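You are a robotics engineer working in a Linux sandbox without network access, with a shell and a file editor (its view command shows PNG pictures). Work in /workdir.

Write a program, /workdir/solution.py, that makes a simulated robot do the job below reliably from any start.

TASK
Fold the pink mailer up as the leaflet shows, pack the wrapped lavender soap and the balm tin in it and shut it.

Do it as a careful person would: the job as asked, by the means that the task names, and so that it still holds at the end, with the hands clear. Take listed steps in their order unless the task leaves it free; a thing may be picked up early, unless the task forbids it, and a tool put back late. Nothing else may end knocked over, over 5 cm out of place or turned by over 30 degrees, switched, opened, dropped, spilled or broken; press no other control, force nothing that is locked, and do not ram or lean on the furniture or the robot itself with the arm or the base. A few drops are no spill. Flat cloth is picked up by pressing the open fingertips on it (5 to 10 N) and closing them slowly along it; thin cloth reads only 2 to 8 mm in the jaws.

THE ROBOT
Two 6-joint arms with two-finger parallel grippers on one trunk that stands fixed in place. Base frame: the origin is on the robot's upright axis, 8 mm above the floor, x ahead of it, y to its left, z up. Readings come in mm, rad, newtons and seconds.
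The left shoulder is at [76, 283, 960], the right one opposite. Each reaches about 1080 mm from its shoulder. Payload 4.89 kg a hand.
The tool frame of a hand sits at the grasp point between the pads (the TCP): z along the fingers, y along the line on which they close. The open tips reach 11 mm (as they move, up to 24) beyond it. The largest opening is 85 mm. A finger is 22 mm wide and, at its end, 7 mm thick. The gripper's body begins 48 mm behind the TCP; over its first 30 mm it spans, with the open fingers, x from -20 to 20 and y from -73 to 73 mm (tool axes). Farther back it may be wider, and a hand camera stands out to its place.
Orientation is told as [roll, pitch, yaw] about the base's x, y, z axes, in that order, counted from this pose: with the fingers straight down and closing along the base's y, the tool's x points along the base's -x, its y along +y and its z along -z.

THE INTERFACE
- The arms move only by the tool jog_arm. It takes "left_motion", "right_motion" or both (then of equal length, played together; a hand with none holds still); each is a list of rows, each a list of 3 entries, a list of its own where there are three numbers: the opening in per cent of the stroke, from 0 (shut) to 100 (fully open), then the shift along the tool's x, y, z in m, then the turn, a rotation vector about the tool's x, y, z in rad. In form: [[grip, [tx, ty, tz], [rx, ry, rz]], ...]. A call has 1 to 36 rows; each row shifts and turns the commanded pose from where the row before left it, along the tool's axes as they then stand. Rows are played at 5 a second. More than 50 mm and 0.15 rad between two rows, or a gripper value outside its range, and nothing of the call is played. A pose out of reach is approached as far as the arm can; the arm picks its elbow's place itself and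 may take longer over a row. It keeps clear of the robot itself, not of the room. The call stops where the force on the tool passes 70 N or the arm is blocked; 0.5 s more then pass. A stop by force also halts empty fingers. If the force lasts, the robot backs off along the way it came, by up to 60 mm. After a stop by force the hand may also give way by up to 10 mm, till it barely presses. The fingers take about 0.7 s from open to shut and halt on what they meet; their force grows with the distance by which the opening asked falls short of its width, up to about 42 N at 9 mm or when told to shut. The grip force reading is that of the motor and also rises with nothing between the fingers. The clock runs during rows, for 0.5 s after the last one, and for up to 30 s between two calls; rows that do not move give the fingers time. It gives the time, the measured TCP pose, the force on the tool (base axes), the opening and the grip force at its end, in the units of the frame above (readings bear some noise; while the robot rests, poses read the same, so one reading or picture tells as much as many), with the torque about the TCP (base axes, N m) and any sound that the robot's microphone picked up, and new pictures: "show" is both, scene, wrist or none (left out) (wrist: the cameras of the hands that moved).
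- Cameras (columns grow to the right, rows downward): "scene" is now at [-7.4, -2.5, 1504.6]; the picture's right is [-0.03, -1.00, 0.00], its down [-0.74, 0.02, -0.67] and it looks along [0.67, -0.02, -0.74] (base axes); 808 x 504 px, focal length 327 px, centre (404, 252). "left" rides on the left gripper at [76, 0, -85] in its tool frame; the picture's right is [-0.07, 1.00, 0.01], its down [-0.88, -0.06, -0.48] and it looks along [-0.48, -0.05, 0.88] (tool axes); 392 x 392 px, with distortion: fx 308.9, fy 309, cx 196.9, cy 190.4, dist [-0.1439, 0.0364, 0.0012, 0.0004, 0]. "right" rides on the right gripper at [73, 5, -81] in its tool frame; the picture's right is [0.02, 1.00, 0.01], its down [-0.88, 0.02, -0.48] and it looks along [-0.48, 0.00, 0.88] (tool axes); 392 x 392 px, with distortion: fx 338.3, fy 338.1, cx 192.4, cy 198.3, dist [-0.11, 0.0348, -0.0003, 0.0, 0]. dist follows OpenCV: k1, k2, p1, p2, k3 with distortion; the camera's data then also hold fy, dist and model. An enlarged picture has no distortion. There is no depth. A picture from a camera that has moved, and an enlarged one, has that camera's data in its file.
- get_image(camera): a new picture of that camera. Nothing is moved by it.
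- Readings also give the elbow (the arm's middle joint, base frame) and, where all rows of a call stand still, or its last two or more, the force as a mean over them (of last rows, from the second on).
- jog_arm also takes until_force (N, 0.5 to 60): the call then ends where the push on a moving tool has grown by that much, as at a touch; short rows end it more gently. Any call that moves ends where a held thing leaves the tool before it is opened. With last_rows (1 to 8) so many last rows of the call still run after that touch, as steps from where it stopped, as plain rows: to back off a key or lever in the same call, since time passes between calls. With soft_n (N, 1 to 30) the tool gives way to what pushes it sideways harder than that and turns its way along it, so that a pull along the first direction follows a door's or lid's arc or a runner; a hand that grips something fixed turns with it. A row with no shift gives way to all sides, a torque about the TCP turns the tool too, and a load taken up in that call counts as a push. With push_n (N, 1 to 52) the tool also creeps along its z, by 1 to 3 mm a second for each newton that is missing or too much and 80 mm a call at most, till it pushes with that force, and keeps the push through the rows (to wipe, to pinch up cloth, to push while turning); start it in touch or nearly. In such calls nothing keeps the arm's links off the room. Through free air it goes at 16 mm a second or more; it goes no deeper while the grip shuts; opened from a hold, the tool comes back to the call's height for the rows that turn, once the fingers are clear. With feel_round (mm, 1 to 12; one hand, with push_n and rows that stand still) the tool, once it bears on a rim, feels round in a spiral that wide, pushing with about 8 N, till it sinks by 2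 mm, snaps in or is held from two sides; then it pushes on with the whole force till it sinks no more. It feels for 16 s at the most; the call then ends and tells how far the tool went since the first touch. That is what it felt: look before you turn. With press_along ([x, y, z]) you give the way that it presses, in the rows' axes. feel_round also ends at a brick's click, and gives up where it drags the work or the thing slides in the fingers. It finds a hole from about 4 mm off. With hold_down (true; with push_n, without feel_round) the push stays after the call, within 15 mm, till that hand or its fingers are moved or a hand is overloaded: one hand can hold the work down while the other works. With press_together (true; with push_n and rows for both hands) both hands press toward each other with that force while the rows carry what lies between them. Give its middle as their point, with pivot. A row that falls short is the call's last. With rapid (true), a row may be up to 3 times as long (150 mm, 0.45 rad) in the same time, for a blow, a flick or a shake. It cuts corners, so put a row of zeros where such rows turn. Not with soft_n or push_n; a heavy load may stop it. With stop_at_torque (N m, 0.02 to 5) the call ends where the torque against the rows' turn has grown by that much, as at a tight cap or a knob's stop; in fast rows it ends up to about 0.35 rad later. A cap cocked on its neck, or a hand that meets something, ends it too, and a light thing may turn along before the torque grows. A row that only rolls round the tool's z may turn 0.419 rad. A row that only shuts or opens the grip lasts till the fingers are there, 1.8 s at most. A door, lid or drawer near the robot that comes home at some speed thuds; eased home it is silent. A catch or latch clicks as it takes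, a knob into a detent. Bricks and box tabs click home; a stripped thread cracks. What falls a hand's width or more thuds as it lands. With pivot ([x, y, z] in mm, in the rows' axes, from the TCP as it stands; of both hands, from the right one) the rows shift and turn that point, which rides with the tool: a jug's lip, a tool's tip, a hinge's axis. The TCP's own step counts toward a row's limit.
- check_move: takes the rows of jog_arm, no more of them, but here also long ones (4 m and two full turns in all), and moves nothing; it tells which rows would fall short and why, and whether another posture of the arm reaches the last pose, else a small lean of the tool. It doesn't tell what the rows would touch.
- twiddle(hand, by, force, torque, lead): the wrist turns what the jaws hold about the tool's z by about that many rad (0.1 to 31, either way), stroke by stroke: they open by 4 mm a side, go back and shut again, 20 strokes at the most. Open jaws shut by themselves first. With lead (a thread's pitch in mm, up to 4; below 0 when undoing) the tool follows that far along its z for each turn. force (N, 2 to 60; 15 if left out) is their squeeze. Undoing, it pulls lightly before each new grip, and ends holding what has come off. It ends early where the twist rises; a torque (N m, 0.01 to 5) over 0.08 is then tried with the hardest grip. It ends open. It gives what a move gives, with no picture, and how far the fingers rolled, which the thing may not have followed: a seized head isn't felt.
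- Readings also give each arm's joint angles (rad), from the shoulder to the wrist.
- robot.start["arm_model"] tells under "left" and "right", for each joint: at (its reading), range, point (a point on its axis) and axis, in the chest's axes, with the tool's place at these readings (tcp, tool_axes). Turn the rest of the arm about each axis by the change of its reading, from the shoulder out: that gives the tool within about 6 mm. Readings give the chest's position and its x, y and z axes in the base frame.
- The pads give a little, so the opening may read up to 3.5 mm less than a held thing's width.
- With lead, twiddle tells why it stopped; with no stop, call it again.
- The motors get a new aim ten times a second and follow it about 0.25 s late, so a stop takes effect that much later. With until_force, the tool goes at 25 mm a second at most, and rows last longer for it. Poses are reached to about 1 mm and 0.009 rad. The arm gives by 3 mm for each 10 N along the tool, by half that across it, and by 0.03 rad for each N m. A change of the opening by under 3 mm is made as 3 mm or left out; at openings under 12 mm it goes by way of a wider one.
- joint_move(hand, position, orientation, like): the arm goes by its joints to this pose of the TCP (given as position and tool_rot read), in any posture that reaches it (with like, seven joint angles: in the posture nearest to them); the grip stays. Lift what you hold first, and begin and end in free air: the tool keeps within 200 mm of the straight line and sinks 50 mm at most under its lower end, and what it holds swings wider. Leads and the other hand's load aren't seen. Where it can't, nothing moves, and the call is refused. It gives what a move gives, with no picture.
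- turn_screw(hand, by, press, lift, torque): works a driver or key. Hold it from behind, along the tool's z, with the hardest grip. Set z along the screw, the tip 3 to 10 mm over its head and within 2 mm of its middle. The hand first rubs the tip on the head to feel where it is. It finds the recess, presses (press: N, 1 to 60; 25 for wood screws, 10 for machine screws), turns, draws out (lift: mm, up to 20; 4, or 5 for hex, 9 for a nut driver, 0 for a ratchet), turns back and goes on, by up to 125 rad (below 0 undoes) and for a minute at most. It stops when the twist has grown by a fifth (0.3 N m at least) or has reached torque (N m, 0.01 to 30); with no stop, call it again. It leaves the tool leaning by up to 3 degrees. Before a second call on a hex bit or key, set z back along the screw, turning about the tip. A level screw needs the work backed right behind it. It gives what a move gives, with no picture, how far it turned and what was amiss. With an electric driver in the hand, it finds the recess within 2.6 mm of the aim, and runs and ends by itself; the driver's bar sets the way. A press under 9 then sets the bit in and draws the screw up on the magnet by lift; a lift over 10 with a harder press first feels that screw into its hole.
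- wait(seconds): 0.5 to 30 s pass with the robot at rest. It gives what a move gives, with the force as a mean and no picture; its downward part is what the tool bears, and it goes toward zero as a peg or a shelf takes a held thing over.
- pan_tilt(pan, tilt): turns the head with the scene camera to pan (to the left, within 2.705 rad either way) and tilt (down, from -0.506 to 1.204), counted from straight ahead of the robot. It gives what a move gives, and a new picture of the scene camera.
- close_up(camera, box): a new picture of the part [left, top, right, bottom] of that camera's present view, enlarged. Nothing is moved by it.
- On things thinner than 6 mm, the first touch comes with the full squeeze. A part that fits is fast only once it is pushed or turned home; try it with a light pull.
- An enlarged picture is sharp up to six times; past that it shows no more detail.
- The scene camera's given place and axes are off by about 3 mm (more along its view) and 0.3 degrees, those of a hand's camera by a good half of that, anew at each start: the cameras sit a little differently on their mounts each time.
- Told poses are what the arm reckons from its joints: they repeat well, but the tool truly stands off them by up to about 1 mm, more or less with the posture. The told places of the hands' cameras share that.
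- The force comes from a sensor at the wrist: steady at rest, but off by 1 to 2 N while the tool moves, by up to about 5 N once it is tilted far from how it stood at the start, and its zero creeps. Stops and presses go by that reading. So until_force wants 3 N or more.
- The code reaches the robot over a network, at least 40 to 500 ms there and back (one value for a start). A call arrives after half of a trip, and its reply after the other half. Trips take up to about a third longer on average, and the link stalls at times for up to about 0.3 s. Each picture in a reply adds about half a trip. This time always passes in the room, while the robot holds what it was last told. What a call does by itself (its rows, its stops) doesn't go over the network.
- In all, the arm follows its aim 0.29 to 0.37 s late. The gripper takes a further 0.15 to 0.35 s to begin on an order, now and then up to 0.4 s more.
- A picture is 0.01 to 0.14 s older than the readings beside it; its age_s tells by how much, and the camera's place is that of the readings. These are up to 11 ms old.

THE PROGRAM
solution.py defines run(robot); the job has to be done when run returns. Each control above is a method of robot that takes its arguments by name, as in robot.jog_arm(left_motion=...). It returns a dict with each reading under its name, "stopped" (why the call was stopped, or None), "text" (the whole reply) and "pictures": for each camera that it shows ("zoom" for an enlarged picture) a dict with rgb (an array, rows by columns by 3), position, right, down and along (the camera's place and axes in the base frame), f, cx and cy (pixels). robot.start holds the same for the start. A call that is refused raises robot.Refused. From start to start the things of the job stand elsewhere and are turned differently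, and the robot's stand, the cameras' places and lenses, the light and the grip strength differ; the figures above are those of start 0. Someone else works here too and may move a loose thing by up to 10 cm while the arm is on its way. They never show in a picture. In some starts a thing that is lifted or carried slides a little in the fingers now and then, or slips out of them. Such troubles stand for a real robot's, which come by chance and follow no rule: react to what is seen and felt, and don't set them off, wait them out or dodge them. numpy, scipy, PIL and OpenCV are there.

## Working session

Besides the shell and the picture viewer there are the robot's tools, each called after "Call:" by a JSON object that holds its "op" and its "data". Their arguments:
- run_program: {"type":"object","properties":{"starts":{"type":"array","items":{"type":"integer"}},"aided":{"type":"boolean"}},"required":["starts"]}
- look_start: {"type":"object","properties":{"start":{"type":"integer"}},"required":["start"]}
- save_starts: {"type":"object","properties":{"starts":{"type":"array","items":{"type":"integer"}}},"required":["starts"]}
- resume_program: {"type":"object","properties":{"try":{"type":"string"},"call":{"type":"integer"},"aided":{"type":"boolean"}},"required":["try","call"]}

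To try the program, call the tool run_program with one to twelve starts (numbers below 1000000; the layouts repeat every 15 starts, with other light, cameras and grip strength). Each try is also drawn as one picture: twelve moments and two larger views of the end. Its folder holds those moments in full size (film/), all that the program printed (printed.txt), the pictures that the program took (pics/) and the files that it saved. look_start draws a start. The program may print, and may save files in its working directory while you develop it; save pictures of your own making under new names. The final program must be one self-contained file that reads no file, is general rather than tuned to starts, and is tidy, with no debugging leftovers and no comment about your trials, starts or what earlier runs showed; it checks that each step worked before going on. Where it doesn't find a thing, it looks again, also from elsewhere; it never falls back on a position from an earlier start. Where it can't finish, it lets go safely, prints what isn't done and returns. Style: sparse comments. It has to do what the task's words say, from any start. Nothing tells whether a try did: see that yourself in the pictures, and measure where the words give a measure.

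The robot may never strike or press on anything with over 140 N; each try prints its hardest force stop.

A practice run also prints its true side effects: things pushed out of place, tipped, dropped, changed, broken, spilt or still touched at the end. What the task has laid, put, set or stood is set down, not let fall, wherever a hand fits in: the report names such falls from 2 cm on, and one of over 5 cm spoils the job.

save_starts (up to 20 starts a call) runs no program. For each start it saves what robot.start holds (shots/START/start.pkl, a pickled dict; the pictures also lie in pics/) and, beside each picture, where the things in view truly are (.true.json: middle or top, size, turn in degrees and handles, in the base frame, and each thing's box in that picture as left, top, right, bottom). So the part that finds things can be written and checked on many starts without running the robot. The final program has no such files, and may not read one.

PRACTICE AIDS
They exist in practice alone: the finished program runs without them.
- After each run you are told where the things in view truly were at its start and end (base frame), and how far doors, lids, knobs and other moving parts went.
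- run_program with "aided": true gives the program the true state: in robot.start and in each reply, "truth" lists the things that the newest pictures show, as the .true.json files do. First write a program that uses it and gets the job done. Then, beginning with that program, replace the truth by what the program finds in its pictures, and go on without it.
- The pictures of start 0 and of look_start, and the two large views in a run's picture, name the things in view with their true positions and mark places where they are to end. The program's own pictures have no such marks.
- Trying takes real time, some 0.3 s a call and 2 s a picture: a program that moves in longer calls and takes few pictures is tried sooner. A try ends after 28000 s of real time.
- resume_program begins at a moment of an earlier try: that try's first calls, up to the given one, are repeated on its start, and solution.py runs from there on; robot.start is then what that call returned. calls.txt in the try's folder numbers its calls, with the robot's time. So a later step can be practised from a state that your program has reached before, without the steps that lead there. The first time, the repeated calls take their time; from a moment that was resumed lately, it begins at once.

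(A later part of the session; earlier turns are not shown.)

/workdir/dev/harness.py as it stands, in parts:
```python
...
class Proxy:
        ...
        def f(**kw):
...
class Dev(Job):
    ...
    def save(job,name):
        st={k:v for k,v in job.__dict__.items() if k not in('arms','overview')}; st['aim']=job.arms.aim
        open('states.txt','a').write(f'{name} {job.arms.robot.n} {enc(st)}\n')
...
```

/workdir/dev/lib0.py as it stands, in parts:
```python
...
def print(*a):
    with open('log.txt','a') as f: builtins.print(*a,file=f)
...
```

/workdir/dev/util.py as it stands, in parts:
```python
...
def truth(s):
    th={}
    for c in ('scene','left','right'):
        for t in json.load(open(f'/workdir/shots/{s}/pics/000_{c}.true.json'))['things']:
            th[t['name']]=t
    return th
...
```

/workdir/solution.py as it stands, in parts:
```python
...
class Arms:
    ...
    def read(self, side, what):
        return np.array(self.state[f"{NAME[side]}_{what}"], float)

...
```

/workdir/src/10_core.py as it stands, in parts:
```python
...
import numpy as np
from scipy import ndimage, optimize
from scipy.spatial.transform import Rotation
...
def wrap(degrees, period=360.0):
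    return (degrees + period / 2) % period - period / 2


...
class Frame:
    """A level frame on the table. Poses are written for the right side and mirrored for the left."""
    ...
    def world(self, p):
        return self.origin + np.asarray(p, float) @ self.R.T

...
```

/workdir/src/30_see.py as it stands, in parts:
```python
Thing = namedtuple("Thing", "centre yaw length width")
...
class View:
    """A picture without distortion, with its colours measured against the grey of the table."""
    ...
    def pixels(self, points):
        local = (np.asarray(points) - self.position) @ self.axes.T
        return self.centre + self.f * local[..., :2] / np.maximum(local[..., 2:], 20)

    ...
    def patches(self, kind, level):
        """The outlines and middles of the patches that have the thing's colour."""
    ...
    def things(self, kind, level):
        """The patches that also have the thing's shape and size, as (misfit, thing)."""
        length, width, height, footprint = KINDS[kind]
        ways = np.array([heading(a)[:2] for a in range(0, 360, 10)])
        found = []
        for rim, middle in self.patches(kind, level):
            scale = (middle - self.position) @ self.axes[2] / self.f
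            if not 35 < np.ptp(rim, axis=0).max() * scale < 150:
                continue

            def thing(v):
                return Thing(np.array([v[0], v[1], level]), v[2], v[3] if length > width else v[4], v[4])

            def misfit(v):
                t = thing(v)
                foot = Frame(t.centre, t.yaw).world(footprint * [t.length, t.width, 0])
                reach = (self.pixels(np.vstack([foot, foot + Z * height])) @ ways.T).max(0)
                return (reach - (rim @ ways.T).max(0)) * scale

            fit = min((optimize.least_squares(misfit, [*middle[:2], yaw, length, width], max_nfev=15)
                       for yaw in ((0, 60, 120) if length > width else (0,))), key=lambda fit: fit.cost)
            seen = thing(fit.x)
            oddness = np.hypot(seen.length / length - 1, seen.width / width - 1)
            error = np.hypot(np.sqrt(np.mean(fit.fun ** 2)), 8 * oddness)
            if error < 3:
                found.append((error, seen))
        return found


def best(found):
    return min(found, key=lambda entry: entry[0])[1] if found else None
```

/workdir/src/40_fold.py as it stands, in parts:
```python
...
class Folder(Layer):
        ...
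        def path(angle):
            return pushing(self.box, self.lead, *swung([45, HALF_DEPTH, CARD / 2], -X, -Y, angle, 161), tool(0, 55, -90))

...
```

```bash
cd /workdir && cat src/40_fold.py src/45_close.py src/50_pack.py src/60_job.py
```

```text
def pushing(frame, side, point, normal, R, step=None):
    """The shut fingertips against the outside of a panel, at a point of its middle plane."""
    reach = CARD / 2 + np.max(TIP_CORNERS @ R.T @ normal)
    return frame.pose(side, point - normal * reach, R, step=step)


def swung(hinge, axis, along, angle, radius):
    """A point of a panel that lay flat and is folded up by an angle, and its inward normal."""
    turn = rot(axis, angle)
    return np.asarray(hinge, float) + turn @ along * radius, turn @ np.cross(axis, along)


def sweep(start, end, step=10.0):
    return np.linspace(start, end, int(np.ceil(abs(end - start) / step)) + 1)


class Folder(Layer):
    """Folds the blank into a tray."""

    def aside(self, side):
        return self.box.pose(side, [250, -110, 215], tool(-60, 15, -30), self.arms.aim[side].grip, at=TIP)

    def withdraw(self, *sides):
        self.arms.move({side: self.aside(side) for side in sides})

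    def hold_flat(self, side, point, R, opening=STROKE):
        """Holds the card down with both open fingertips."""
        on = self.box.pose(side, [*point, CARD + 11 * abs(R[2, 0])], R, opening)
        self.arms.move({side: [raised(on, 100), raised(on, 30), raised(on, 6)._replace(step=10),
                               raised(on, -14)._replace(step=5)]})

    def let_up(self, side, height=110):
        aim = self.arms.aim[side]
        self.arms.move({side: [raised(aim, 22)._replace(step=8), raised(aim, height)]})

    def front_hold(self, frame, side, grip, lean=0.0):
        return frame.pose(side, [38, -HALF_DEPTH - lean, 37], tool(0, 25, 0), grip, at=TIP)

    def pinch_front(self, side):
        """Takes the front wall between the fingers and brings the mailer to its working place."""
        over = self.front_hold(self.box, side, 45, 3)
        self.arms.move({side: [raised(over, 60), over._replace(step=15)]})
        self.arms.move({side: self.front_hold(self.box, side, 0)}, rest=4)
        if not 1 < self.arms.read(side, "grip_width") < 6:
            raise Failed("the front wall is not in the fingers")
        self.box = self.place
        self.arms.move({side: self.front_hold(self.box, side, 0)}, step=8)

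    def bear_down(self, side):
        self.arms.move({side: raised(self.front_hold(self.box, side, 0), -5)}, step=6)

    def release(self, side):
        self.arms.move({side: self.front_hold(self.box, side, 0)})
        self.arms.grip(side, 40)
        self.arms.shift(side, Z * 65)

    def press_crease(self, height):
        """Presses a folded wall down to a height, so that it springs back to about upright."""
        for _ in range(5):
            missing = self.box.local(self.arms.tip(self.lead))[2] - height
            spare = 52 - self.arms.read(self.lead, "contact_force")[2]
            if missing < 0.7 or spare < 4:
                break
            self.arms.shift(self.lead, -Z * min(1.8 * missing + 1, spare / 2), step=5)
        self.note("pressed")

    def front_path(self, angle, radius=None):
        radius = radius or np.interp(angle, [0, 50, 130], [50, 47, 53])
        R = tool(0, np.interp(angle, [50, 135], [55, 18]), np.interp(angle, [50, 135], [-90, -60]))
        return pushing(self.box, self.lead, *swung([45, -HALF_DEPTH, CARD / 2], -X, -Y, angle, radius), R)

    def way_under_front(self):
        under = self.front_path(-20, 54)
        outside = under._replace(p=under.p - self.box.R @ Y * 45)
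        return [raised(outside, 120), outside, under._replace(step=15)]

    def break_back(self):
        """Swings the floor up against the held back wall, which leaves the lid off the table afterward."""
        def path(angle):
            return pushing(self.box, self.lead, *swung([45, HALF_DEPTH, CARD / 2], -X, -Y, angle, 161), tool(0, 55, -90))

        self.hold_flat(-self.lead, [35, 110], tool(0, 15, 0), 25)
        self.arms.move({self.lead: self.way_under_front()})
        self.arms.move({self.lead: [path(a) for a in sweep(5, 77)]}, step=20)
        self.arms.move({self.lead: [*(path(a) for a in sweep(77, 10, 12)), self.way_under_front()[-1]]})
        self.let_up(-self.lead, 80)

    def fold_front(self):
        self.hold_flat(-self.lead, [70, 28], tool(-90))
        self.arms.move({self.lead: [self.front_path(a) for a in sweep(-10, 150)]}, step=12)
        self.press_crease(28)
        self.arms.move({self.lead: [*(self.front_path(a) for a in sweep(150, 60, 20)), self.front_path(60, 125)]})
        self.let_up(-self.lead, 100)

    def back_path(self, angle):
        R = tool(np.interp(angle, [100, 125], [-90, 0]), np.interp(angle, [105, 135], [30, 15]),
                 np.interp(angle, [50, 110, 135], [-20, 0, 25]))
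        if angle < 85:
            edge = swung([106, HALF_DEPTH, CARD / 2], X, Y, angle, 162)[0]
            return self.box.pose(self.lead, edge + Y * 13, R, at=[0, 0, 0])
        x, radius = np.interp(angle, [90, 125, 140], [92, 86, 30]), np.interp(angle, [125, 132], [141, 53])
        return pushing(self.box, self.lead, *swung([x, HALF_DEPTH, CARD / 2], X, Y, angle, radius), R)

    def fold_back(self):
        self.hold_flat(-self.lead, [185, 0], tool(0, 20, 0))
        start = self.back_path(21)
        beside = start._replace(p=start.p + self.box.R @ X * 65)
        self.arms.move({self.lead: [self.box.pose(self.lead, [160, -60, 110], tool(-30, 33, -50)),
                                raised(beside, 20), start._replace(step=20)]})
        self.arms.move({self.lead: [self.back_path(a) for a in sweep(30, 60)]}, step=20)
        for height in (28, 25):
            self.arms.move({self.lead: [self.back_path(a) for a in (*sweep(70, 110, 15), *sweep(118, 160, 6))]}, step=25)
            self.press_crease(height)
            self.arms.move({self.lead: [self.back_path(a) for a in (155, 140, 132, 125, 110, 90, 70)]})
        self.note("rest")
        self.arms.shift(self.lead, self.box.R @ [90, 10, 10])
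        self.let_up(-self.lead)

    def rear_flap_path(self, side, hinge, angle):
        azimuth = np.interp(angle, [20, 130], [8, -55])
        R = tool(azimuth, np.interp(angle, [40, 130], [40, 25]), azimuth)
        return pushing(self.box, side, *swung(hinge, -Z, X, angle, 42), R)

    def fold_ears(self, side):
        def front(angle):
            R = tool(np.interp(angle, [0, 160], [-90, -20]), 14, np.interp(angle, [0, 160], [-70, 50]))
            return pushing(self.box, side, *swung([EAR_X, -HALF_DEPTH, 22], Z, X, angle, 41), R)

        def back(angle):
            return self.rear_flap_path(side, [EAR_X, HALF_DEPTH + 2, 20], angle)

        self.pinch_front(-side)
        self.bear_down(-side)
        self.arms.move({side: [raised(front(-48), 80), front(-48)._replace(step=25)]})
        self.crease_flap(side, front, -48, 158, 70)
        self.arms.move({side: [raised(front(70), 70)]})
        self.arms.move({side: [self.box.pose(side, point, tool(8, 40, 8)) for point in
                               ([175, -20, 80], [175, 105, 40], [140, 118, 25], [112, 116, 20])]}, step=30)
        self.crease_flap(side, back, -55, 160, 130)
        out = raised(back(130), 70)
        self.arms.move({side: out._replace(p=out.p - self.box.R @ Y * 15)}, step=25)

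    def crease_flap(self, side, path, start, top, end):
        angles = [*sweep(start, top), top, *sweep(top, 85, 20), *sweep(85, top, 15), top]
        self.arms.move({side: [path(a) for a in angles]}, rest=1)
        self.note("flap")
        self.arms.move({side: [path(a) for a in sweep(top, end, 20)]})

    def square_back(self, side):
        points = [185, -20, 125], [185, 115, 125], [92, 115, 125], [90, 85, 125], [90, 64, 125], [92, 105, 125], [190, 105, 125]
        self.arms.move({side: [self.box.pose(side, point, tool(0, 33, -8)) for point in points]}, step=30)

    def roll_side(self, side, far_edge):
        def lift(angle):
            R = tool(-10, 36, -40)
            if angle < 60:
                edge = swung([WALL_X, -6, CARD / 2], -Y, X, angle, 131)[0]
                return self.box.pose(side, edge, R, at=[-12, 0, -2])
            return pushing(self.box, side, *swung([WALL_X, -8, CARD / 2], -Y, X, angle, 110), R)

        def over(angle):
            R = tool(np.interp(angle, [30, 90], [-10, -90]), np.interp(angle, [0, 80], [36, 10]),
                     np.interp(angle, [20, 80], [-40, -90]))
            return pushing(self.box, side, *swung([WALL_X - 3, -12, HEIGHT + 3], -Y, Z, angle, 48), R)

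        held = self.front_hold(self.box, -side, 0)
        pivot = self.box.world([-side * far_edge, 0, 0])
        tilt = rot(self.box.R @ Y, -side * np.degrees(52 / (far_edge + 225)))
        outside = lift(16)._replace(p=lift(16).p + self.box.R @ X * side * 40)
        self.arms.move({side: raised(outside, 70), -side: Pose(pivot + tilt @ (held.p - pivot), tilt @ held.R, 0)})
        self.arms.move({side: [outside, lift(16)._replace(step=10)]}, step=25)
        self.bear_down(-side)
        self.arms.move({side: [lift(a) for a in sweep(20, 88)]}, step=15)
        self.arms.move({side: [over(a) for a in sweep(10, 100)]}, step=12)
        self.note("over")

    def lock_side(self, side):
        """Squeezes the rolled wall together, rising so that its tabs clear the floor, and presses them home."""
        def astride(inner, outer, z, step=5):
            return self.box.pose(side, [(inner + outer) / 2, -10, z], tool(-90, 10, -90), outer - inner, step=step)

        top = self.box.pose(side, [80, -8, HEIGHT + 6], tool(0, 15, -70))
        for attempt in range(4):
            if attempt:
                self.arms.move({side: [astride(68, 152, 110, 30), astride(68, 152, 30, 15), astride(14, 98, 58, 8)]})
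            self.arms.heard = ""
            self.arms.move({side: astride(46, 116, 58)}, rest=3)
            self.arms.move({side: [astride(50, 112, 46), astride(58, 98, 35), astride(70, 96, 30, 2)]}, rest=2)
            self.arms.move({side: [astride(78, 96, 32, 2), astride(90, 90, 37, 1.5)]}, rest=3)
            self.note("squeezed")
            self.arms.grip(side, 70)
            self.arms.shift(side, self.box.R @ [0, -15, 65])
            self.arms.move({side: [raised(top, 30), raised(top, 5), raised(top, -13 - 4 * attempt)._replace(step=4)]})
            self.let_up(side, 60)
            if self.arms.heard.count("click") >= 2:
                return
        raise Failed("a side wall's tabs do not click home")


class Closer(Folder):
    def hold_wall(self, side):
        """Holds the tray down by the outer edge of a side wall, clear of the lid's way."""
        on = self.box.pose(side, [WALL_X + 5, -18, HEIGHT + 0.6], tool(0, 25, 0), 50)
        self.arms.move({side: [self.box.pose(side, [125, -25, 130], tool(0, 25, 0), 50), raised(on, 6)._replace(step=20),
                               raised(on, -12)._replace(step=5)]})

    def let_wall_go(self, side):
        self.arms.shift(side, Z * 20, step=8)
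        self.arms.shift(side, self.box.R @ [side * 40, -10, 60])

    def fold_wing(self, side):
        def path(angle):
            return self.rear_flap_path(side, [WING_X, HALF_DEPTH, 106], angle)

        self.arms.move({side: [self.box.pose(side, point, tool(8, 40, 8)) for point in
                               ([175, -20, 130], [175, 90, 110], [130, 95, 106])]}, step=30)
        self.crease_flap(side, path, -25, 160, 120)
        self.arms.move({side: [self.box.pose(side, point, tool(-48, 27, -48)) for point in
                               ([80, -15, 115], [120, -50, 160])]}, step=25)

    def fold_tuck(self, side):
        crease = np.array([40, HALF_DEPTH, LID_Z + LID])

        def held(angle, grip, out=18):
            turn = rot(X, angle)
            return self.box.pose(side, crease + turn @ Z * out, turn @ tool(0, 35, 0), grip, at=TIP)

        self.arms.move({side: [self.box.pose(side, [120, -40, 250], tool(0, 35, 0), 50), held(0, 50, 80),
                               held(0, 50)._replace(step=20)]})
        width = self.arms.grip(side, 0)
        self.note("pinched")
        self.arms.move({side: [held(a, 0) for a in sweep(8, 88, 8)]})
        self.note("turned")
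        self.arms.move({side: [held(a, 0) for a in sweep(80, 48, 8)]})
        self.arms.grip(side, 40)
        self.arms.move({side: held(48, 40, 80)})
        self.note("free")

    def astride_crease(self, side, lid, tuck, wider=0.0):
        """One fingertip on the lid and one on the tuck flap, with the crease between them."""
        lean = np.interp(lid, [25, 55, 72, 90], [0, 20, 20, 5])
        across = rot(X, lean) @ Y
        crease, lid_normal = swung([30, HALF_DEPTH, LID_Z], X, Z, lid, LID)
        point, tuck_normal = swung(crease, X, Z, lid + tuck, np.interp(tuck, [60, 100], [31, 38]))
        front = point - tuck_normal * CARD / 2
        span = ((crease - front) @ lid_normal - CARD / 2) / (across @ lid_normal) + wider
        return self.box.pose(side, front + across * span / 2, tool(0, lean, -90), span)

    def on_lid(self, side, lid):
        """The rear fingertip on the lid and the other one clear of the front wall."""
        point, normal = swung([30, HALF_DEPTH, LID_Z], X, Z, lid, LID - 28)
        R = tool(0, np.interp(lid, [70, 90], [20, 8]), -90)
        return self.box.pose(side, point - normal * CARD / 2, R, 60, at=tips(60) - Y * 30)

    def shut_lid(self, side):
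        def astride(*shape):
            return self.astride_crease(side, *shape)

        self.arms.move({side: [raised(astride(0, 35, 25), 45), raised(astride(0, 35, 25), 12)]})
        self.note("first")
        self.arms.move({side: [astride(0, a, np.interp(a, [40, 105], [25, 6])) for a in sweep(40, 105)]})
        self.note("vee")
        self.arms.move({side: [astride(a, min(105 + a / 3, 119)) for a in sweep(0, 52, 6)]})
        self.note("near")
        self.arms.move({side: [astride(a, 119) for a in sweep(56, 68, 3)]})
        self.note("entered")
        self.arms.move({side: self.on_lid(side, 69)}, step=3, rest=2)
        self.note("loose")
        self.arms.heard = ""
        self.arms.move({side: [self.on_lid(side, a) for a in sweep(72, 91, 3)]})
        self.note("home")
        self.let_up(side)
        self.note("off")


class Packer(Closer):
    def in_tray(self, kind):
        self.stand_clear()
        view = self.scene_view(self.box.world([0, 10, 20]), 170)
        for rim, middle in view.patches(kind, self.box.origin[2] + CARD):
            x, y, _ = self.box.local(middle)
            if abs(x) < 80 and abs(y) < 55 and np.ptp(view.on_level(rim, middle[2]), axis=0).max() > 30:
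                return True
        return False

    def put_in(self, kind, x, y):
        for _ in range(4):
            side = self.pick(kind)
            start = self.box.local(self.things[kind].centre)
            way = [[side * max(abs(start[0]), 240), start[1], 0], [side * 235, -30, 0], [side * 60, -30, 0]]
            self.set_down(side, kind, self.box.world([x, y, CARD]), self.box.yaw - 90, self.box.world(way))
            self.withdraw(side)
            if self.in_tray(kind):
                return self.look()
            self.things[kind] = None
        raise Failed(f"the {kind} is not in the mailer")

    def push_tin(self, side):
        def at(x, z):
            return self.box.pose(side, [x, 17, z], tool(-90, 12, -90))

        width = (self.things["tin"] or KINDS["tin"]).width
        start = -width / 2 - 3
        self.withdraw(LEFT, RIGHT)
        self.hold_wall(-side)
        self.arms.move({side: [self.box.pose(side, [60, -30, 130], tool(-90, 12, -90)), at(start, 95), at(start, 15),
                               at(63 - width, 15)._replace(step=6), at(start + 10, 20), at(0, 130)]}, step=25)
        self.withdraw(side)
        self.let_wall_go(-side)

    def pack(self):
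        side = self.nearer_hand(self.things["tin"].centre)
        self.put_in("tin", side * 17, 17)
        self.push_tin(side)
        self.put_in("soap", -side * 17, 5)


class Job(Packer):
    def survey(self):
        self.stand_clear()
        self.find_blank()
        self.calibrate()
        self.choose_place()

    def front(self):
        self.withdraw(LEFT, RIGHT)
        self.break_back()
        self.fold_front()
        self.withdraw(LEFT, RIGHT)
        self.angles.update({"front": 90, "back": 30, ("front ear", LEFT): -25, ("front ear", RIGHT): -25})
        self.look("front", "back")

    def back(self):
        self.fold_back()
        self.withdraw(LEFT, RIGHT)
        self.angles.update({"back": 90, ("back ear", LEFT): -25, ("back ear", RIGHT): -25})
        self.look("front", "back")

    def ears(self, side):
        self.fold_ears(side)
        self.withdraw(side)
        self.release(-side)
        self.withdraw(-side)
        self.angles.update({("front ear", side): 85, ("back ear", side): 85})
        self.look("front", "back", ("front ear", side), ("back ear", side))

    def wall(self, side):
        self.pinch_front(-side)
        if side == RIGHT:
            self.square_back(side)
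        self.roll_side(side, 226 if side == RIGHT else 95)
        self.lock_side(side)
        self.release(-side)
        self.withdraw(LEFT, RIGHT)
        self.angles.update({"front": 90, "back": 90, **{(name, side): 90 for name in ("front ear", "back ear", "outer", "top", "inner")}})
        self.look("lid", ("outer", side))

    def wings(self):
        self.withdraw(LEFT, RIGHT)
        for side in NAME:
            self.hold_wall(-side)
            self.fold_wing(side)
            self.let_wall_go(-side)
            self.withdraw(LEFT, RIGHT)
            self.angles["wing", side] = 88
            self.look("lid", ("wing", side))

    def tuck(self):
        self.hold_wall(-self.lead)
        self.fold_tuck(self.lead)

    def shut(self):
        self.shut_lid(self.lead)
        self.let_wall_go(-self.lead)
        self.withdraw(LEFT, RIGHT)
        self.angles.update({"lid": 90, "tuck": 90})
        self.look("lid", "tuck")

    def steps(self):
        return [("survey", self.survey), ("room", self.make_room), ("lay", self.lay_out), ("front", self.front), ("back", self.back),
                ("earsL", lambda: self.ears(LEFT)), ("earsR", lambda: self.ears(RIGHT)),
                ("wallR", lambda: self.wall(RIGHT)), ("wallL", lambda: self.wall(LEFT)),
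                ("pack", self.pack), ("wings", self.wings), ("tuck", self.tuck), ("shut", self.shut)]
```

```bash
cd /workdir && cat dev/build.py dev/harness.py dev/l dev/sheet.py dev/tv.py dev/util.py; ls runs/033_start0; cat runs/033_start0/log.txt
```

```text
#!/usr/bin/env python3
import sys,glob,os,re
src=''.join(open(f).read() for f in sorted(glob.glob('/workdir/src/*.py')))
if sys.argv[1]=='final':
    src=re.sub(r'\n *self\.note\(.*\)','',src).replace('    def note(self, what):\n        pass\n\n','')
else:
    a=[x for x in sys.argv[2:] if not x.startswith('-')]
    cfg=dict(first=a[0],last=a[1],n=0,state=None,notes='-q' not in sys.argv,truthlook='-t' in sys.argv,names=None)
    if os.path.exists('/workdir/dev/names'): cfg['names']=open('/workdir/dev/names').read().split()
    if len(a)>2:
        d=sorted(glob.glob(f'/workdir/runs/{a[2]}*'))[-1]
        S={l.split(' ',1)[0]:l.strip().split(' ',2)[1:] for l in open(f'{d}/states.txt')}
        n,st=S[a[0]] if a[0] in S else S['end']; cfg['n']=int(n); cfg['state']=st
        print('resume',os.path.basename(d),n)
    for x in sys.argv:
        if x.startswith('-x'): src+=open(f'/workdir/dev/{x[1:]}.py').read()
    src+='\nCFG='+repr(cfg)+'\n'+open('/workdir/dev/harness.py').read()
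open('/workdir/solution.py','w').write(src)
compile(src,'solution.py','exec')

# ---------------- dev harness
import builtins, pickle, time as _time, traceback, re
from PIL import Image
np.set_printoptions(precision=1,suppress=True,legacy='1.25')
def log(*a):
    with open('log.txt','a') as f: builtins.print(re.sub(r'(\d\.\d)\d+',r'\1',' '.join(map(str,a))),file=f)
def fmt(v): return '('+','.join(f'{x:.0f}'.replace('-0','0') for x in v)+')'
class Proxy:
    def __init__(s,r,n):
        s._r=r; s.n=n; s.start=dict(r.start); s.Refused=r.Refused; s.truth={}
        s.start['pictures']={h:dict(rgb=np.zeros((392,392,3))) for h in('left','right')}
    def __getattr__(s,name):
        def f(**kw):
            r=getattr(s._r,name)(**kw); s.n+=1
            if name=='close_up':
                s.truth={t['name'].replace('pink mailer ',''):t for t in r.get('truth',[])}
                p=r['pictures']['zoom']; base=f"s{s.n:03d}_{kw['camera']}"; Image.fromarray(p['rgb']).save(base+'.png',compress_level=1)
                pickle.dump(dict(p,rgb=None,truth=s.truth),open(base+'.pkl','wb'))
            if name in('jog_arm','wait','joint_move'):
                ex=[l for l in r['text'].split('\n') if not l.startswith(('left_','right_','time','chest','head','left joints allow','right joints allow'))]
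                ex=' | '.join(ex).replace('the force on the tool changed by as much as was asked','touch').replace("; the commanded pose now lies on the row's line, as far along as the tool got",'').replace(', approached as far as the arm can','').replace('; the commanded pose is now the measured one','')
                if ex and not re.fullmatch(r'stopped in row \d+ \(\w+ hand\): (touch|the held thing left the tool)',ex): log(f'  #{s.n}',ex[:260])
            return r
        return f
def short(n):
    if isinstance(n,tuple): return NAME[n[1]][0]+''.join(w[0] for w in n[0].split())
    return n[0]
class Dev(Job):
    def describe(self):
        th=self.arms.robot.truth; m=th.get('pink mailer')
        return (f"m{fmt(self.box.local(m['centre'])-[0,0,1.5])}y{wrap(m['yaw']-self.box.yaw):.0f} " if m else '')+' '.join(f"{''.join(w[0] for w in n.split())}={t['now']:.0f}" for n,t in sorted(th.items()) if abs(t.get('now',0))>2.5 and not (abs(t['now']-90)<(4.5 if 'inner' in n or 'top' in n else 1.5) and 'lid' not in n and 'tuck' not in n))+''.join(f" {n[-4:]}{fmt(self.box.local(t['centre']))}{wrap(t['yaw']-self.box.yaw,180):.0f}" for n,t in th.items() if n[-4:] in('soap',' tin') and np.abs(self.box.local(t['centre'])).max()<90)
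    def hands(self):
        out=[]
        for s in NAME:
            m=self.arms.measured(s); t=self.box.local(m.p+m.R@tips(m.grip))
            if t[2]<200 or abs(t[0])<200: out.append(f"{NAME[s][0]}{fmt(t)}F{fmt(self.arms.read(s,'contact_force')@self.box.R)}g{m.grip:.1f}")
        return ' '.join(out)
    def note(self,what):
        n=self.arms.robot.n
        if what in('look','blank'):
            a={short(k):round(float(v)) for k,v in self.angles.items() if v not in(90,-25)}
            log(f'  {n} {what}:',' '.join(f'{k}={v}' for k,v in a.items()),'|',self.describe())
        elif what in KINDS:
            t=self.things[what]; T=[v for k,v in self.arms.robot.truth.items() if k.endswith(' '+what)]
            log(f'  {n} {what}:',t and fmt(self.place.local(t.centre)[:2])+(f" err{fmt(t.centre[:2]-T[0]['centre'][:2])} size{fmt(np.array(t[2:4])-T[0]['size'][:2])}"+(f" y{wrap(t.yaw-T[0]['yaw'],180):.0f}" if what=='soap' else '') if T else ''))
        elif ' ' in what: log(f'  {n} {what}'); return
        elif CFG['notes']:
            self.scene_view(self.box.world([0,30,70]),220); log(f'  {n} {what}:',self.hands(),'|',self.describe())
        elif what in('pressed','squeezed'): log(f'  {n} {what}:',self.hands())
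        self.save(self.arms.robot.n)
    def save(job,name):
        st={k:v for k,v in job.__dict__.items() if k not in('arms','overview')}; st['aim']=job.arms.aim
        open('states.txt','a').write(f'{name} {job.arms.robot.n} {enc(st)}\n')
    def turn_head(self,pan): self._pan=float(pan); Job.turn_head(self,pan)
def enc(o):
    if isinstance(o,Frame): return f'Frame({o.origin.tolist()},{o.yaw})'
    if isinstance(o,tuple) and hasattr(o,'_fields'): return f'{type(o).__name__}({",".join(map(enc,o))})'
    if isinstance(o,np.ndarray): return f'np.array({o.tolist()})'
    if isinstance(o,dict): return '{'+','.join(f'{enc(k)}:{enc(v)}' for k,v in o.items())+'}'
    if isinstance(o,list): return '['+','.join(map(enc,o))+']'
    if isinstance(o,tuple): return '('+''.join(enc(x)+',' for x in o)+')'
    return repr(o)
def run(robot):
    t0=_time.time()
    job=Dev(Proxy(robot,CFG['n']))
    if CFG['state']:
        st=eval(CFG['state']); job.arms.aim=st.pop('aim'); job.__dict__.update(st)
        if '_pan' in st: job.turn_head(st['_pan'])
    steps=job.steps(); names=[n for n,_ in steps]
    if CFG['last']=='x': steps=[('x',job.x)]; names=['x']; CFG['first']='x'
    try:
        for i in range(names.index(CFG['first']),names.index(CFG['last'])+1):
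            job.save(names[i]); log(f"== {names[i]} {job.arms.robot.n} t={job.arms.state.get('time',0):.0f}")
            steps[i][1]()
            job.arms.call('wait',seconds=0.5)
        job.save(names[i+1] if i+1<len(names) else 'end'); job.save('end')
    except Exception: log(traceback.format_exc()[-500:])
    log(f"== done t={job.arms.state.get('time',0):.0f} real={_time.time()-t0:.0f}")
#!/bin/bash
n=$(ls /workdir/runs|tail -1|cut -c1-3); for d in /workdir/runs/${n}_*; do echo $d; cat $d/log.txt; done
import sys,glob,numpy as np,cv2,os
from PIL import Image
d=sys.argv[1]
if d=='last': d=sorted(glob.glob('/workdir/runs/*'))[-1]
elif not os.path.isdir(d): d=sorted(glob.glob(f'/workdir/runs/{d}*'))[-1]
pat=sys.argv[2] if len(sys.argv)>2 else 's[0-9]*'
fs=sorted(glob.glob(f'{d}/{pat}.png')+glob.glob(f'{d}/{pat}.jpg'))
if len(sys.argv)>3: fs=eval('fs['+sys.argv[3]+']')
cols=1 if len(fs)==1 else 2 if len(fs)<=4 else 3 if len(fs)<=12 else 4
w={1:808,2:640,3:480,4:380}[cols]; h=w*504//808
W=np.zeros((h*-(-len(fs)//cols),w*cols,3),np.uint8)
for i,f in enumerate(fs):
    im=Image.open(f).convert('RGB'); k=min(w/im.width,h/im.height); im=np.array(im.resize((int(im.width*k),int(im.height*k)),Image.LANCZOS))
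    cv2.putText(im,os.path.basename(f)[:-4],(4,16),0,.55,(255,255,0),1)
    W[i//cols*h:i//cols*h+im.shape[0],i%cols*w:i%cols*w+im.shape[1]]=im
Image.fromarray(W).save('/tmp/s.png')
import sys,glob,time; sys.path.insert(0,'/workdir/dev')
import util
from PIL import Image
for f in sorted(glob.glob('/workdir/src/*.py'))[:3]: exec(open(f).read())
def up(p,box,k):
    l,t,r,b=box; return dict(p,rgb=cv2.resize(p['rgb'][t:b,l:r],None,fx=k,fy=k,interpolation=cv2.INTER_CUBIC),f=p['f']*k,cx=(p['cx']-l)*k,cy=(p['cy']-t)*k)
if __name__=='__main__':
  for s in range(55):
    p=util.start(s)['pictures']['scene']; T=util.truth(s); m=T['pink mailer']; t0=time.time()
    v=View(p); f=v.rough_blank(); e=f.origin-m['centre']+[0,0,1.5]; a=v.agreement(f,{})
    out=f"{s} {e.round().astype(int)} {wrap(f.yaw-m['yaw']):.1f} a={a:.2f} {time.time()-t0:.1f}s"; bad=a<.85 or np.abs(e).max()>16
    v=View(up(p,(120,100,700,420),3))
    for k,n in(('soap','wrapped lavender soap'),('tin','balm tin')):
        r=v.things(k,m['foot_top_z'][0]); d=[np.linalg.norm(t.centre[:2]-T[n]['centre'][:2]) if n in T else -1 for e,t in r]
        out+=f" | {k} "+' '.join(f"{e:.1f}:{x:.0f}" for (e,t),x in zip(r,d)); bad|=len(r)!=1 or d[0]>20
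    if bad or s<3: print(out)
import json,pickle,numpy as np,cv2
from PIL import Image
def truth(s):
    th={}
    for c in ('scene','left','right'):
        for t in json.load(open(f'/workdir/shots/{s}/pics/000_{c}.true.json'))['things']:
            th[t['name']]=t
    return th
def start(s): return pickle.load(open(f'/workdir/shots/{s}/start.pkl','rb'))
def loadpic(p):
    d=json.load(open(p[:-4]+'.json')); d['rgb']=np.array(Image.open(p).convert('RGB')); return d
def project(p,P):
    d=np.asarray(P,float)-np.array(p['position'])
    z=d@np.array(p['along']); x=d@np.array(p['right'])/z; y=d@np.array(p['down'])/z
    if p.get('dist') is not None:
        k1,k2,p1,p2,k3=p['dist']; r=x*x+y*y; g=1+k1*r+k2*r*r+k3*r**3
        x,y=x*g+2*p1*x*y+p2*(r+2*x*x),y*g+p1*(r+2*y*y)+2*p2*x*y
    return np.stack([p['cx']+p['f']*x,p['cy']+p.get('fy',p['f'])*y],-1)
def sample(p,P):
    uv=project(p,P).astype(np.float32)-0.5
    return cv2.remap(p['rgb'],uv[...,0],uv[...,1],cv2.INTER_LINEAR)
def top(p,z,x0=450,x1=1350,y0=-750,y1=750,res=3):
    X,Y=np.meshgrid(np.arange(x1,x0,-res),np.arange(y1,y0,-res),indexing='ij')
    return sample(p,np.stack([X,Y,X*0+z],-1))
calls.txt
film
film.png
log.txt
pics
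printed.txt
s004_scene.pkl
s004_scene.png
s013_left.pkl
s013_left.png
s014_right.pkl
s014_right.png
s016_scene.pkl
s016_scene.png
s028_scene.pkl
s028_scene.png
s029_scene.pkl
s029_scene.png
s030_scene.pkl
s030_scene.png
s032_left.pkl
s032_left.png
s035_left.pkl
s035_left.png
s038_right.pkl
s038_right.png
s041_right.pkl
s041_right.png
solution.py
states.txt
== survey 0 t=0
  16 blank:  | m(1,-6,0)y-0 
  16 hands [-0.2  4.9  0. ] [2.4 5.6 0. ] {-1: 732.0, 1: 732.7}
  26 place [680.1  73.8 732.4] -90.2
== room 27 t=54
  42 soap: None
Traceback (most recent call last):
  File "solution.py", line 1194, in run
    steps[i][1]()
    ~~~~~~~~~~~^^
  File "solution.py", line 676, in make_room
    raise Failed(f"the {kind} is not to be seen")
<run_path>.Failed: the soap is not to be seen

== done t=78 real=80
```

```bash
cd /workdir && python3 dev/sheet.py 033 's[0-9]*' 4: && ls runs/033_start0/pics | head -30
```

```text
000_left.json
000_left.png
000_right.json
000_right.png
000_scene.json
000_scene.png
002_scene.json
002_scene.png
003_scene.json
003_scene.png
004_zoom.json
004_zoom.png
015_zoom.json
015_zoom.png
016_zoom.json
016_zoom.png
019_zoom.json
019_zoom.png
035_zoom.json
035_zoom.png
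036_zoom.json
036_zoom.png
037_zoom.json
037_zoom.png
039_zoom.json
039_zoom.png
043_zoom.json
043_zoom.png
047_zoom.json
047_zoom.png
```

View /tmp/s.png

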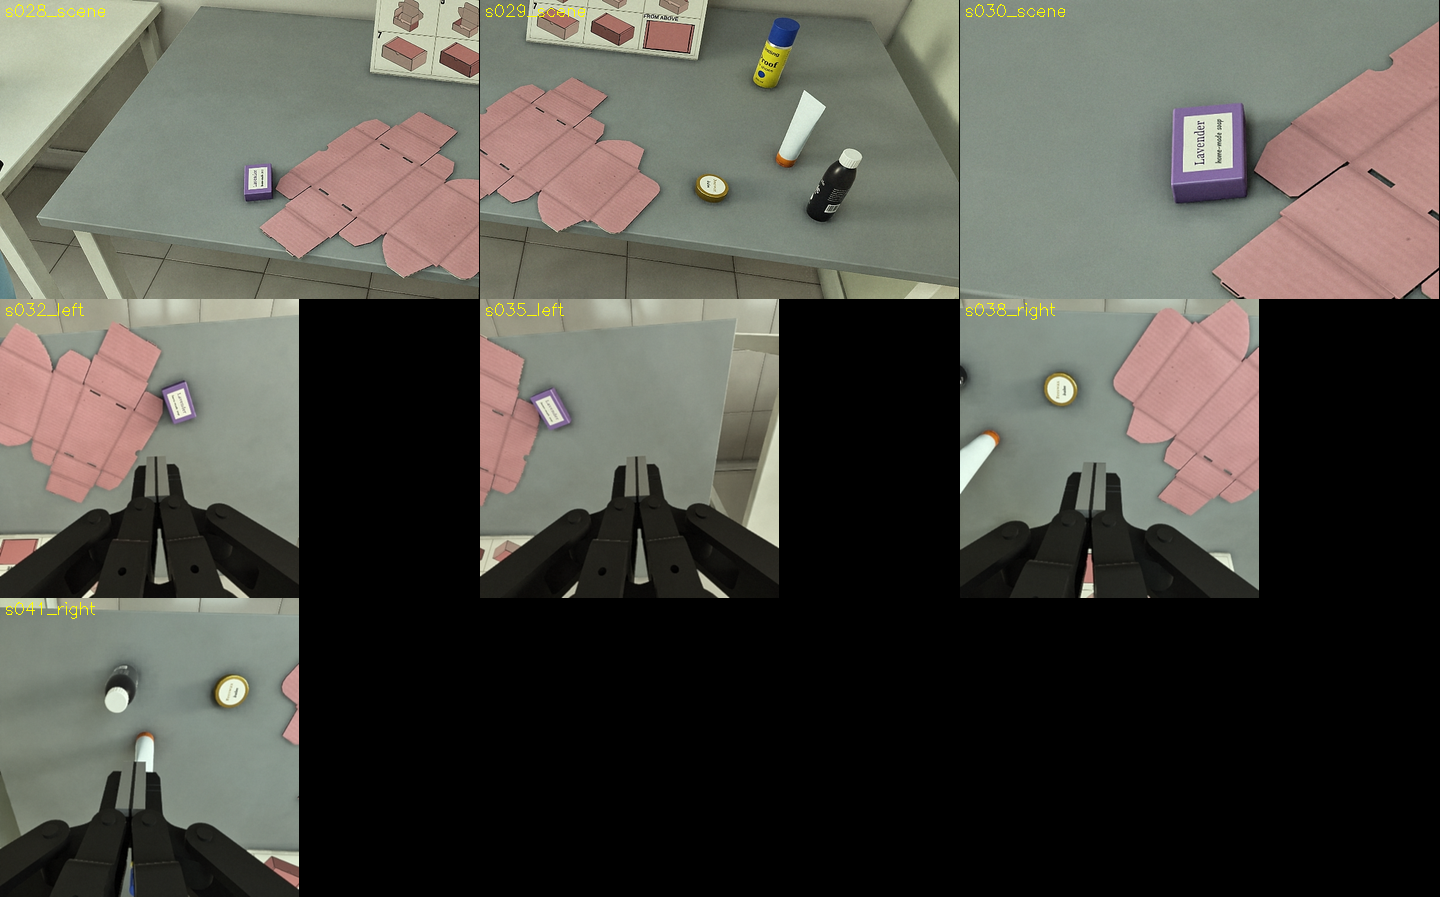

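```bash
cd /workdir && cat > dev/tt.py <<'E'
import sys,pickle; sys.path.insert(0,'/workdir/dev')
from tv import *
def load(f,off=0.0):
    p=pickle.load(open(f[:-4]+'.pkl','rb')); p['rgb']=np.array(Image.open(f[:-4]+'.png').convert('RGB')); return p,View(p,off)
E
python3 - <<'E'
import sys; sys.path.insert(0,'/workdir/dev')
from tt import *
import tv
np.set_printoptions(precision=2,suppress=True)
p,v=load('runs/033_start0/s030_scene.png')
print(p['truth']['wrapped lavender soap'])
for rim,mid in v.patches('soap',732.4): print(len(rim),np.ptp(rim,axis=0),mid)
sz={k:[] for k in('wrapped lavender soap','balm tin')}
for s in range(55):
    T=util.truth(s)
    for k in sz:
        if k in T: sz[k].append(T[k]['size'])
for k in sz: a=np.array(sz[k]); print(k,a.min(0),a.max(0)); print(a[:15].T)
print({k:v for k,v in T['pink mailer'].items()})
print(np.array([util.truth(s)['pink mailer']['size'] for s in range(55)]).std(0))
E
```

```text
{'name': 'wrapped lavender soap', 'centre': [742.0, 341.0, 743.0], 'size': [79.0, 50.0, 20.0], 'yaw': 17.0, 'tilt': 0, 'foot_top_z': [732.0, 753.0]}
548 [129. 169.] [738.15 335.52 742.4 ]
wrapped lavender soap [72. 46. 18.] [84. 54. 22.]
[[79. 80. 73. 82. 81. 75. 76. 73. 84. 82. 83. 81. 72. 74. 79.]
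 [50. 51. 47. 53. 52. 48. 49. 47. 54. 52. 53. 52. 46. 47. 51.]
 [20. 19. 19. 18. 21. 20. 20. 19. 19. 20. 22. 22. 20. 19. 21.]]
balm tin [50. 50. 17.] [58. 58. 19.]
[[57. 50. 50. 52. 50. 50. 51. 56. 56. 54. 50. 51. 58. 57. 50.]
 [57. 50. 50. 52. 50. 50. 51. 56. 56. 54. 50. 51. 58. 57. 50.]
 [18. 18. 18. 18. 17. 18. 19. 19. 19. 19. 18. 19. 18. 17. 17.]]
{'name': 'pink mailer', 'centre': [770.0, 288.0, 741.0], 'size': [186.0, 113.0, 3.0], 'yaw': -145.0, 'tilt': 0, 'foot_top_z': [740.0, 743.0]}
[0. 0. 0.]
```

```bash
cd /workdir && python3 - <<'E'
import sys; sys.path.insert(0,'/workdir/dev')
from tt import *
ims=[]
for f in ('s030_scene','s032_left','s035_left'):
    p,v=load(f'runs/033_start0/{f}.png'); im=p['rgb'].copy()
    for rim,mid in v.patches('soap',732.4):
        im[rim[:,1].astype(int),rim[:,0].astype(int)]=(255,255,0)
    c=v.pixels([742,341,743]).astype(int); ims.append(cv2.resize(im[c[1]-100:c[1]+100,c[0]-100:c[0]+100],None,fx=2,fy=2))
    for q in ([742,341,752],[742-35*.956,341-35*.292,752],[742-39.5*.956,341-39.5*.292,740]):
        u=v.pixels(q).astype(int); print(f,p['rgb'][u[1],u[0]],*(round(float(a[u[1],u[0]]),2) for a in(v.red,v.blue,v.light)))
    print(im.shape,v.things('soap',732.4))
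Image.fromarray(np.hstack(ims)).save('/tmp/s.png')
E
```

```text
s030_scene [182 181 180] 0.08 0.08 0.25
s030_scene [132 108 159] 0.28 0.46 0.18
s030_scene [68 54 87] 0.27 0.49 -0.39
(504, 808, 3) [(np.float64(0.40890185824880976), Thing(centre=array([739.10483639, 335.44996683, 732.4       ]), yaw=np.float64(16.712970647146978), length=np.float64(74.91138022675203), width=np.float64(49.46394284209333)))]
s032_left [209 208 188] 0.05 -0.01 0.39
s032_left [138 112 159] 0.24 0.42 0.09
s032_left [65 59 73] 0.13 0.28 -0.57
(392, 392, 3) [(np.float64(1.0067470444323585), Thing(centre=array([743.99356782, 338.47279645, 732.4       ]), yaw=np.float64(17.613549033008464), length=np.float64(74.45988362095974), width=np.float64(50.78613371895931)))]Traceback (most recent call last):
  File "<stdin>", line 8, in <module>
cv2.error: OpenCV(4.12.0) /io/opencv/modules/imgproc/src/resize.cpp:4208: error: (-215:Assertion failed) !ssize.empty() in function 'resize'
```

View /tmp/s.png

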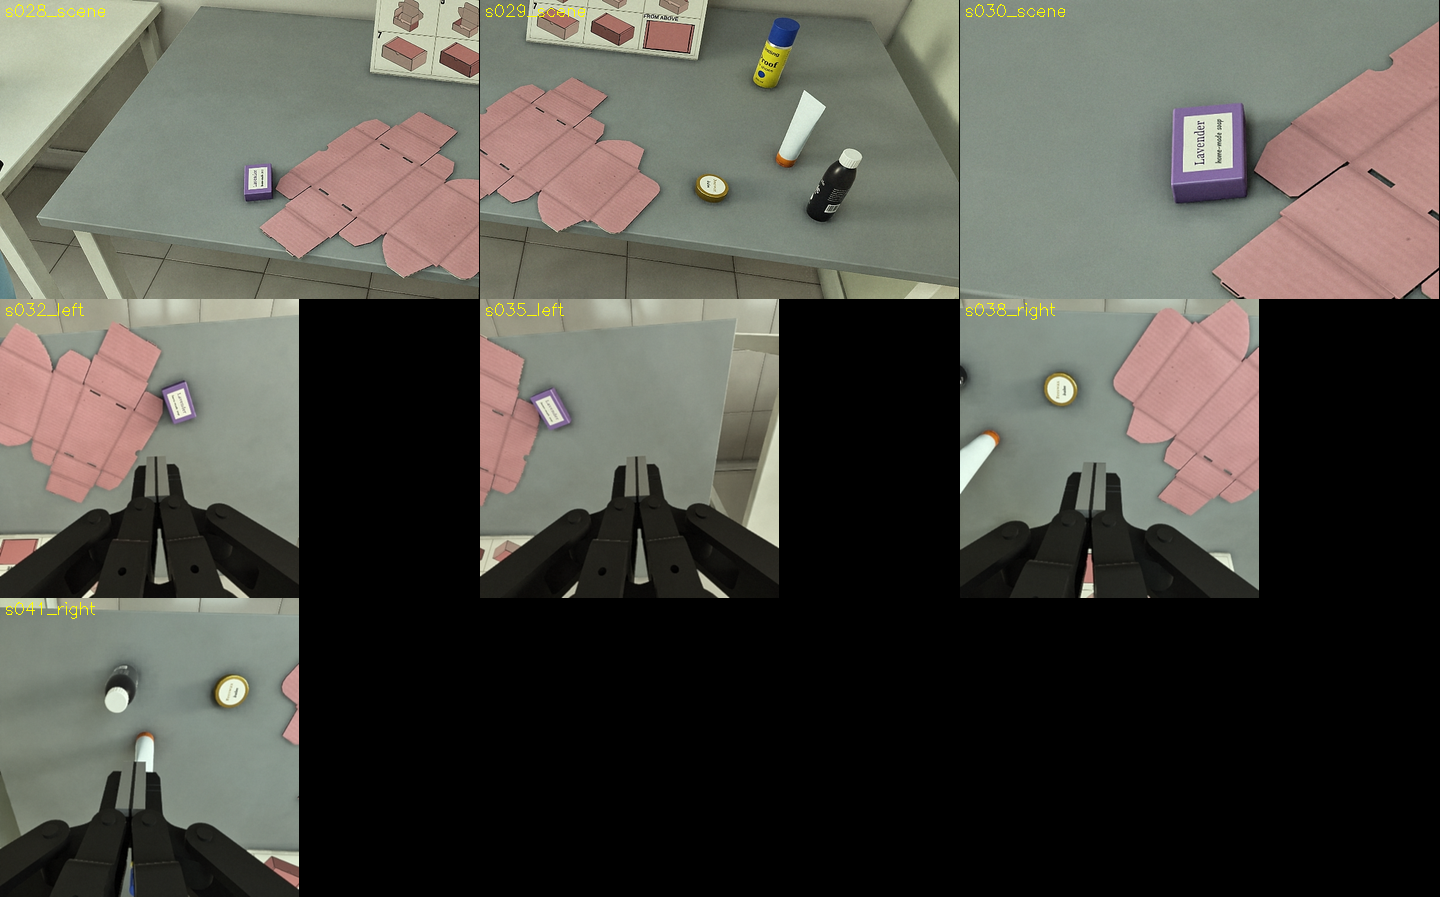

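```bash
cd /workdir && cat src/*.py > /tmp/cur.py; diff /tmp/cur.py runs/033_start0/solution.py | head -20 | cut -c1-200; tail -2 runs/033_start0/states.txt | cut -c1-600; python3 - <<'E'
import pickle
exec(open('/workdir/runs/033_start0/solution.py').read())
for f in ('s030_scene','s032_left'):
    p=pickle.load(open(f'/workdir/runs/033_start0/{f}.pkl','rb')); p['rgb']=np.array(Image.open(f'/workdir/runs/033_start0/{f}.png'))
    print(View(p,np.array([1.1,5.2,0])).things('soap',732.4))
E
```

```text
1117a1118,1198
> 
> CFG={'first': 'survey', 'last': 'lay', 'n': 0, 'state': None, 'notes': False, 'truthlook': False, 'names': None}
> 
> # ---------------- dev harness
> import builtins, pickle, time as _time, traceback, re
> from PIL import Image
> np.set_printoptions(precision=1,suppress=True,legacy='1.25')
> def log(*a):
>     with open('log.txt','a') as f: builtins.print(re.sub(r'(\d\.\d)\d+',r'\1',' '.join(map(str,a))),file=f)
> def fmt(v): return '('+','.join(f'{x:.0f}'.replace('-0','0') for x in v)+')'
> class Proxy:
>     def __init__(s,r,n):
>         s._r=r; s.n=n; s.start=dict(r.start); s.Refused=r.Refused; s.truth={}
>         s.start['pictures']={h:dict(rgb=np.zeros((392,392,3))) for h in('left','right')}
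>     def __getattr__(s,name):
>         def f(**kw):
>             r=getattr(s._r,name)(**kw); s.n+=1
>             if name=='close_up':
>                 s.truth={t['name'].replace('pink mailer ',''):t for t in r.get('truth',[])}
room 27 {'camera_offset':np.array([1.1023311166921985, 5.234010518634079, 0.0]),'box':Frame([799.4258014542231, 144.57153762174673, 732.3502039995481],147.3),'place':Frame([680.1238553681046, 73.77853774247701, 732.3502039995481],-90.2039418836818),'lead':-1,'angles':{},'table':{-1:732.000095999872,1:732.700311999224},'things':{},'_pan':0.1717240275522322,'aim':{-1:Pose(np.array([399.6, 559.3, 1001.7]),np.array([[-0.9999980000006667, 3.9999946666695115e-06, 0.001999994666670933], [4.235164736271502e-22, 0.9999980000006667, -0.0019999986666669333], [-0.0019999986666669333, -0.001999994666670933
42 42 {'camera_offset':np.array([1.1023311166921985, 5.234010518634079, 0.0]),'box':Frame([799.4258014542231, 144.57153762174673, 732.3502039995481],147.3),'place':Frame([680.1238553681046, 73.77853774247701, 732.3502039995481],-90.2039418836818),'lead':-1,'angles':{},'table':{-1:732.000095999872,1:732.700311999224},'things':{'soap':None},'_pan':0.1717240275522322,'aim':{-1:Pose(np.array([400.0, 560.0, 1002.3502039995481]),np.array([[-0.9999999999999998, 1.2186932718133576e-16, 3.197225683790054e-20], [1.222922300687678e-16, 0.9999999999999998, -2.1266307455592522e-19], [3.1215090752068546e-20
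[]
[(1.0067470493110275, Thing(centre=array([745.1, 343.7, 732.4]), yaw=17.613549651632397, length=74.45988352314842, width=50.78613378202085))]
```

```bash
cd /workdir && python3 - <<'E'
import re
f='src/30_see.py'; s=open(f).read()
a=s.index("            def thing(v):"); b=s.index("        return found\n\n\ndef best")
s=s[:a]+'''            def thing(v):
                size = 1 + v[3] / 100
                return Thing(np.array([*middle[:2] + v[:2], level]), v[2], length * size, width * size)

            def misfit(v):
                t = thing(v)
                foot = Frame(t.centre, t.yaw).world(footprint * [t.length, t.width, 0])
                reach = (self.pixels(np.vstack([foot, foot + Z * height])) @ ways.T).max(0)
                return (reach - (rim @ ways.T).max(0)) * scale

            fit = min((optimize.least_squares(misfit, [0, 0, yaw, 0], x_scale=10, max_nfev=20)
                       for yaw in ((0, 45, 90, 135) if length > width else (0,))), key=lambda fit: fit.cost)
            error = np.hypot(np.sqrt(np.mean(fit.fun ** 2)), fit.x[3] / 8)
            if error < 3.5:
                found.append((error, thing(fit.x)))
'''+s[b:]
open(f,'w').write(s)
E
sed -i 's/from scipy import ndimage, optimize/from scipy import optimize/' src/10_core.py; grep -n ndimage src/*
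python3 - <<'E'
import sys; sys.path.insert(0,'/workdir/dev')
from tt import *
np.set_printoptions(precision=1,suppress=True,legacy='1.25')
for f in sorted(glob.glob('runs/033_start0/s0*.png')):
    p,v=load(f,np.array([1.1,5.2,0]) if 'scene' in f else 0.0)
    for k,n in(('soap','wrapped lavender soap'),('tin','balm tin')):
        T=util.truth(0)[n]
        print(f[-14:],k,[(round(e,1),(t.centre-T['centre'])[:2],round(t.width-T['size'][1],1),round(wrap(t.yaw-T['yaw'],180))) for e,t in v.things(k,732.4)])
print({util.truth(s)[n]['tilt'] for s in range(55) for n in('wrapped lavender soap','balm tin') if n in util.truth(s)})
E
```

```text
s004_scene.png soap [(0.6, array([-1.8, -0.3]), -1.3, 0)]
s004_scene.png tin [(0.9, array([ 1.1, -0.1]), -1.1, 3)]
/s013_left.png soap []
/s013_left.png tin []
s014_right.png soap []
s014_right.png tin []
s016_scene.png soap [(0.6, array([-1.8, -0.1]), -1.4, -1)]
s016_scene.png tin [(1.0, array([ 1.3, -0.8]), -0.1, 8)]
s028_scene.png soap [(0.7, array([-1.3, -0.1]), -1.5, 0)]
s028_scene.png tin []
s029_scene.png soap []
s029_scene.png tin [(0.7, array([ 1.2, -0.3]), -1.1, 8)]
s030_scene.png soap [(0.5, array([-1.8, -0.3]), -1.3, 0)]
s030_scene.png tin []
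/s032_left.png soap [(1.1, array([ 2. , -2.5]), -1.1, 0)]
/s032_left.png tin []
/s035_left.png soap [(1.0, array([ 2.2, -2.3]), -0.5, 0)]
/s035_left.png tin []
s038_right.png soap []
s038_right.png tin [(0.8, array([ 3.2, -0.1]), 0.2, -10)]
s041_right.png soap []
s041_right.png tin [(1.2, array([2.9, 0.2]), -0.2, 10)]
{0}
```

```bash
cd /workdir; python3 dev/build.py dev room front 033 -q
```

```text
resume 033_start0 27
```

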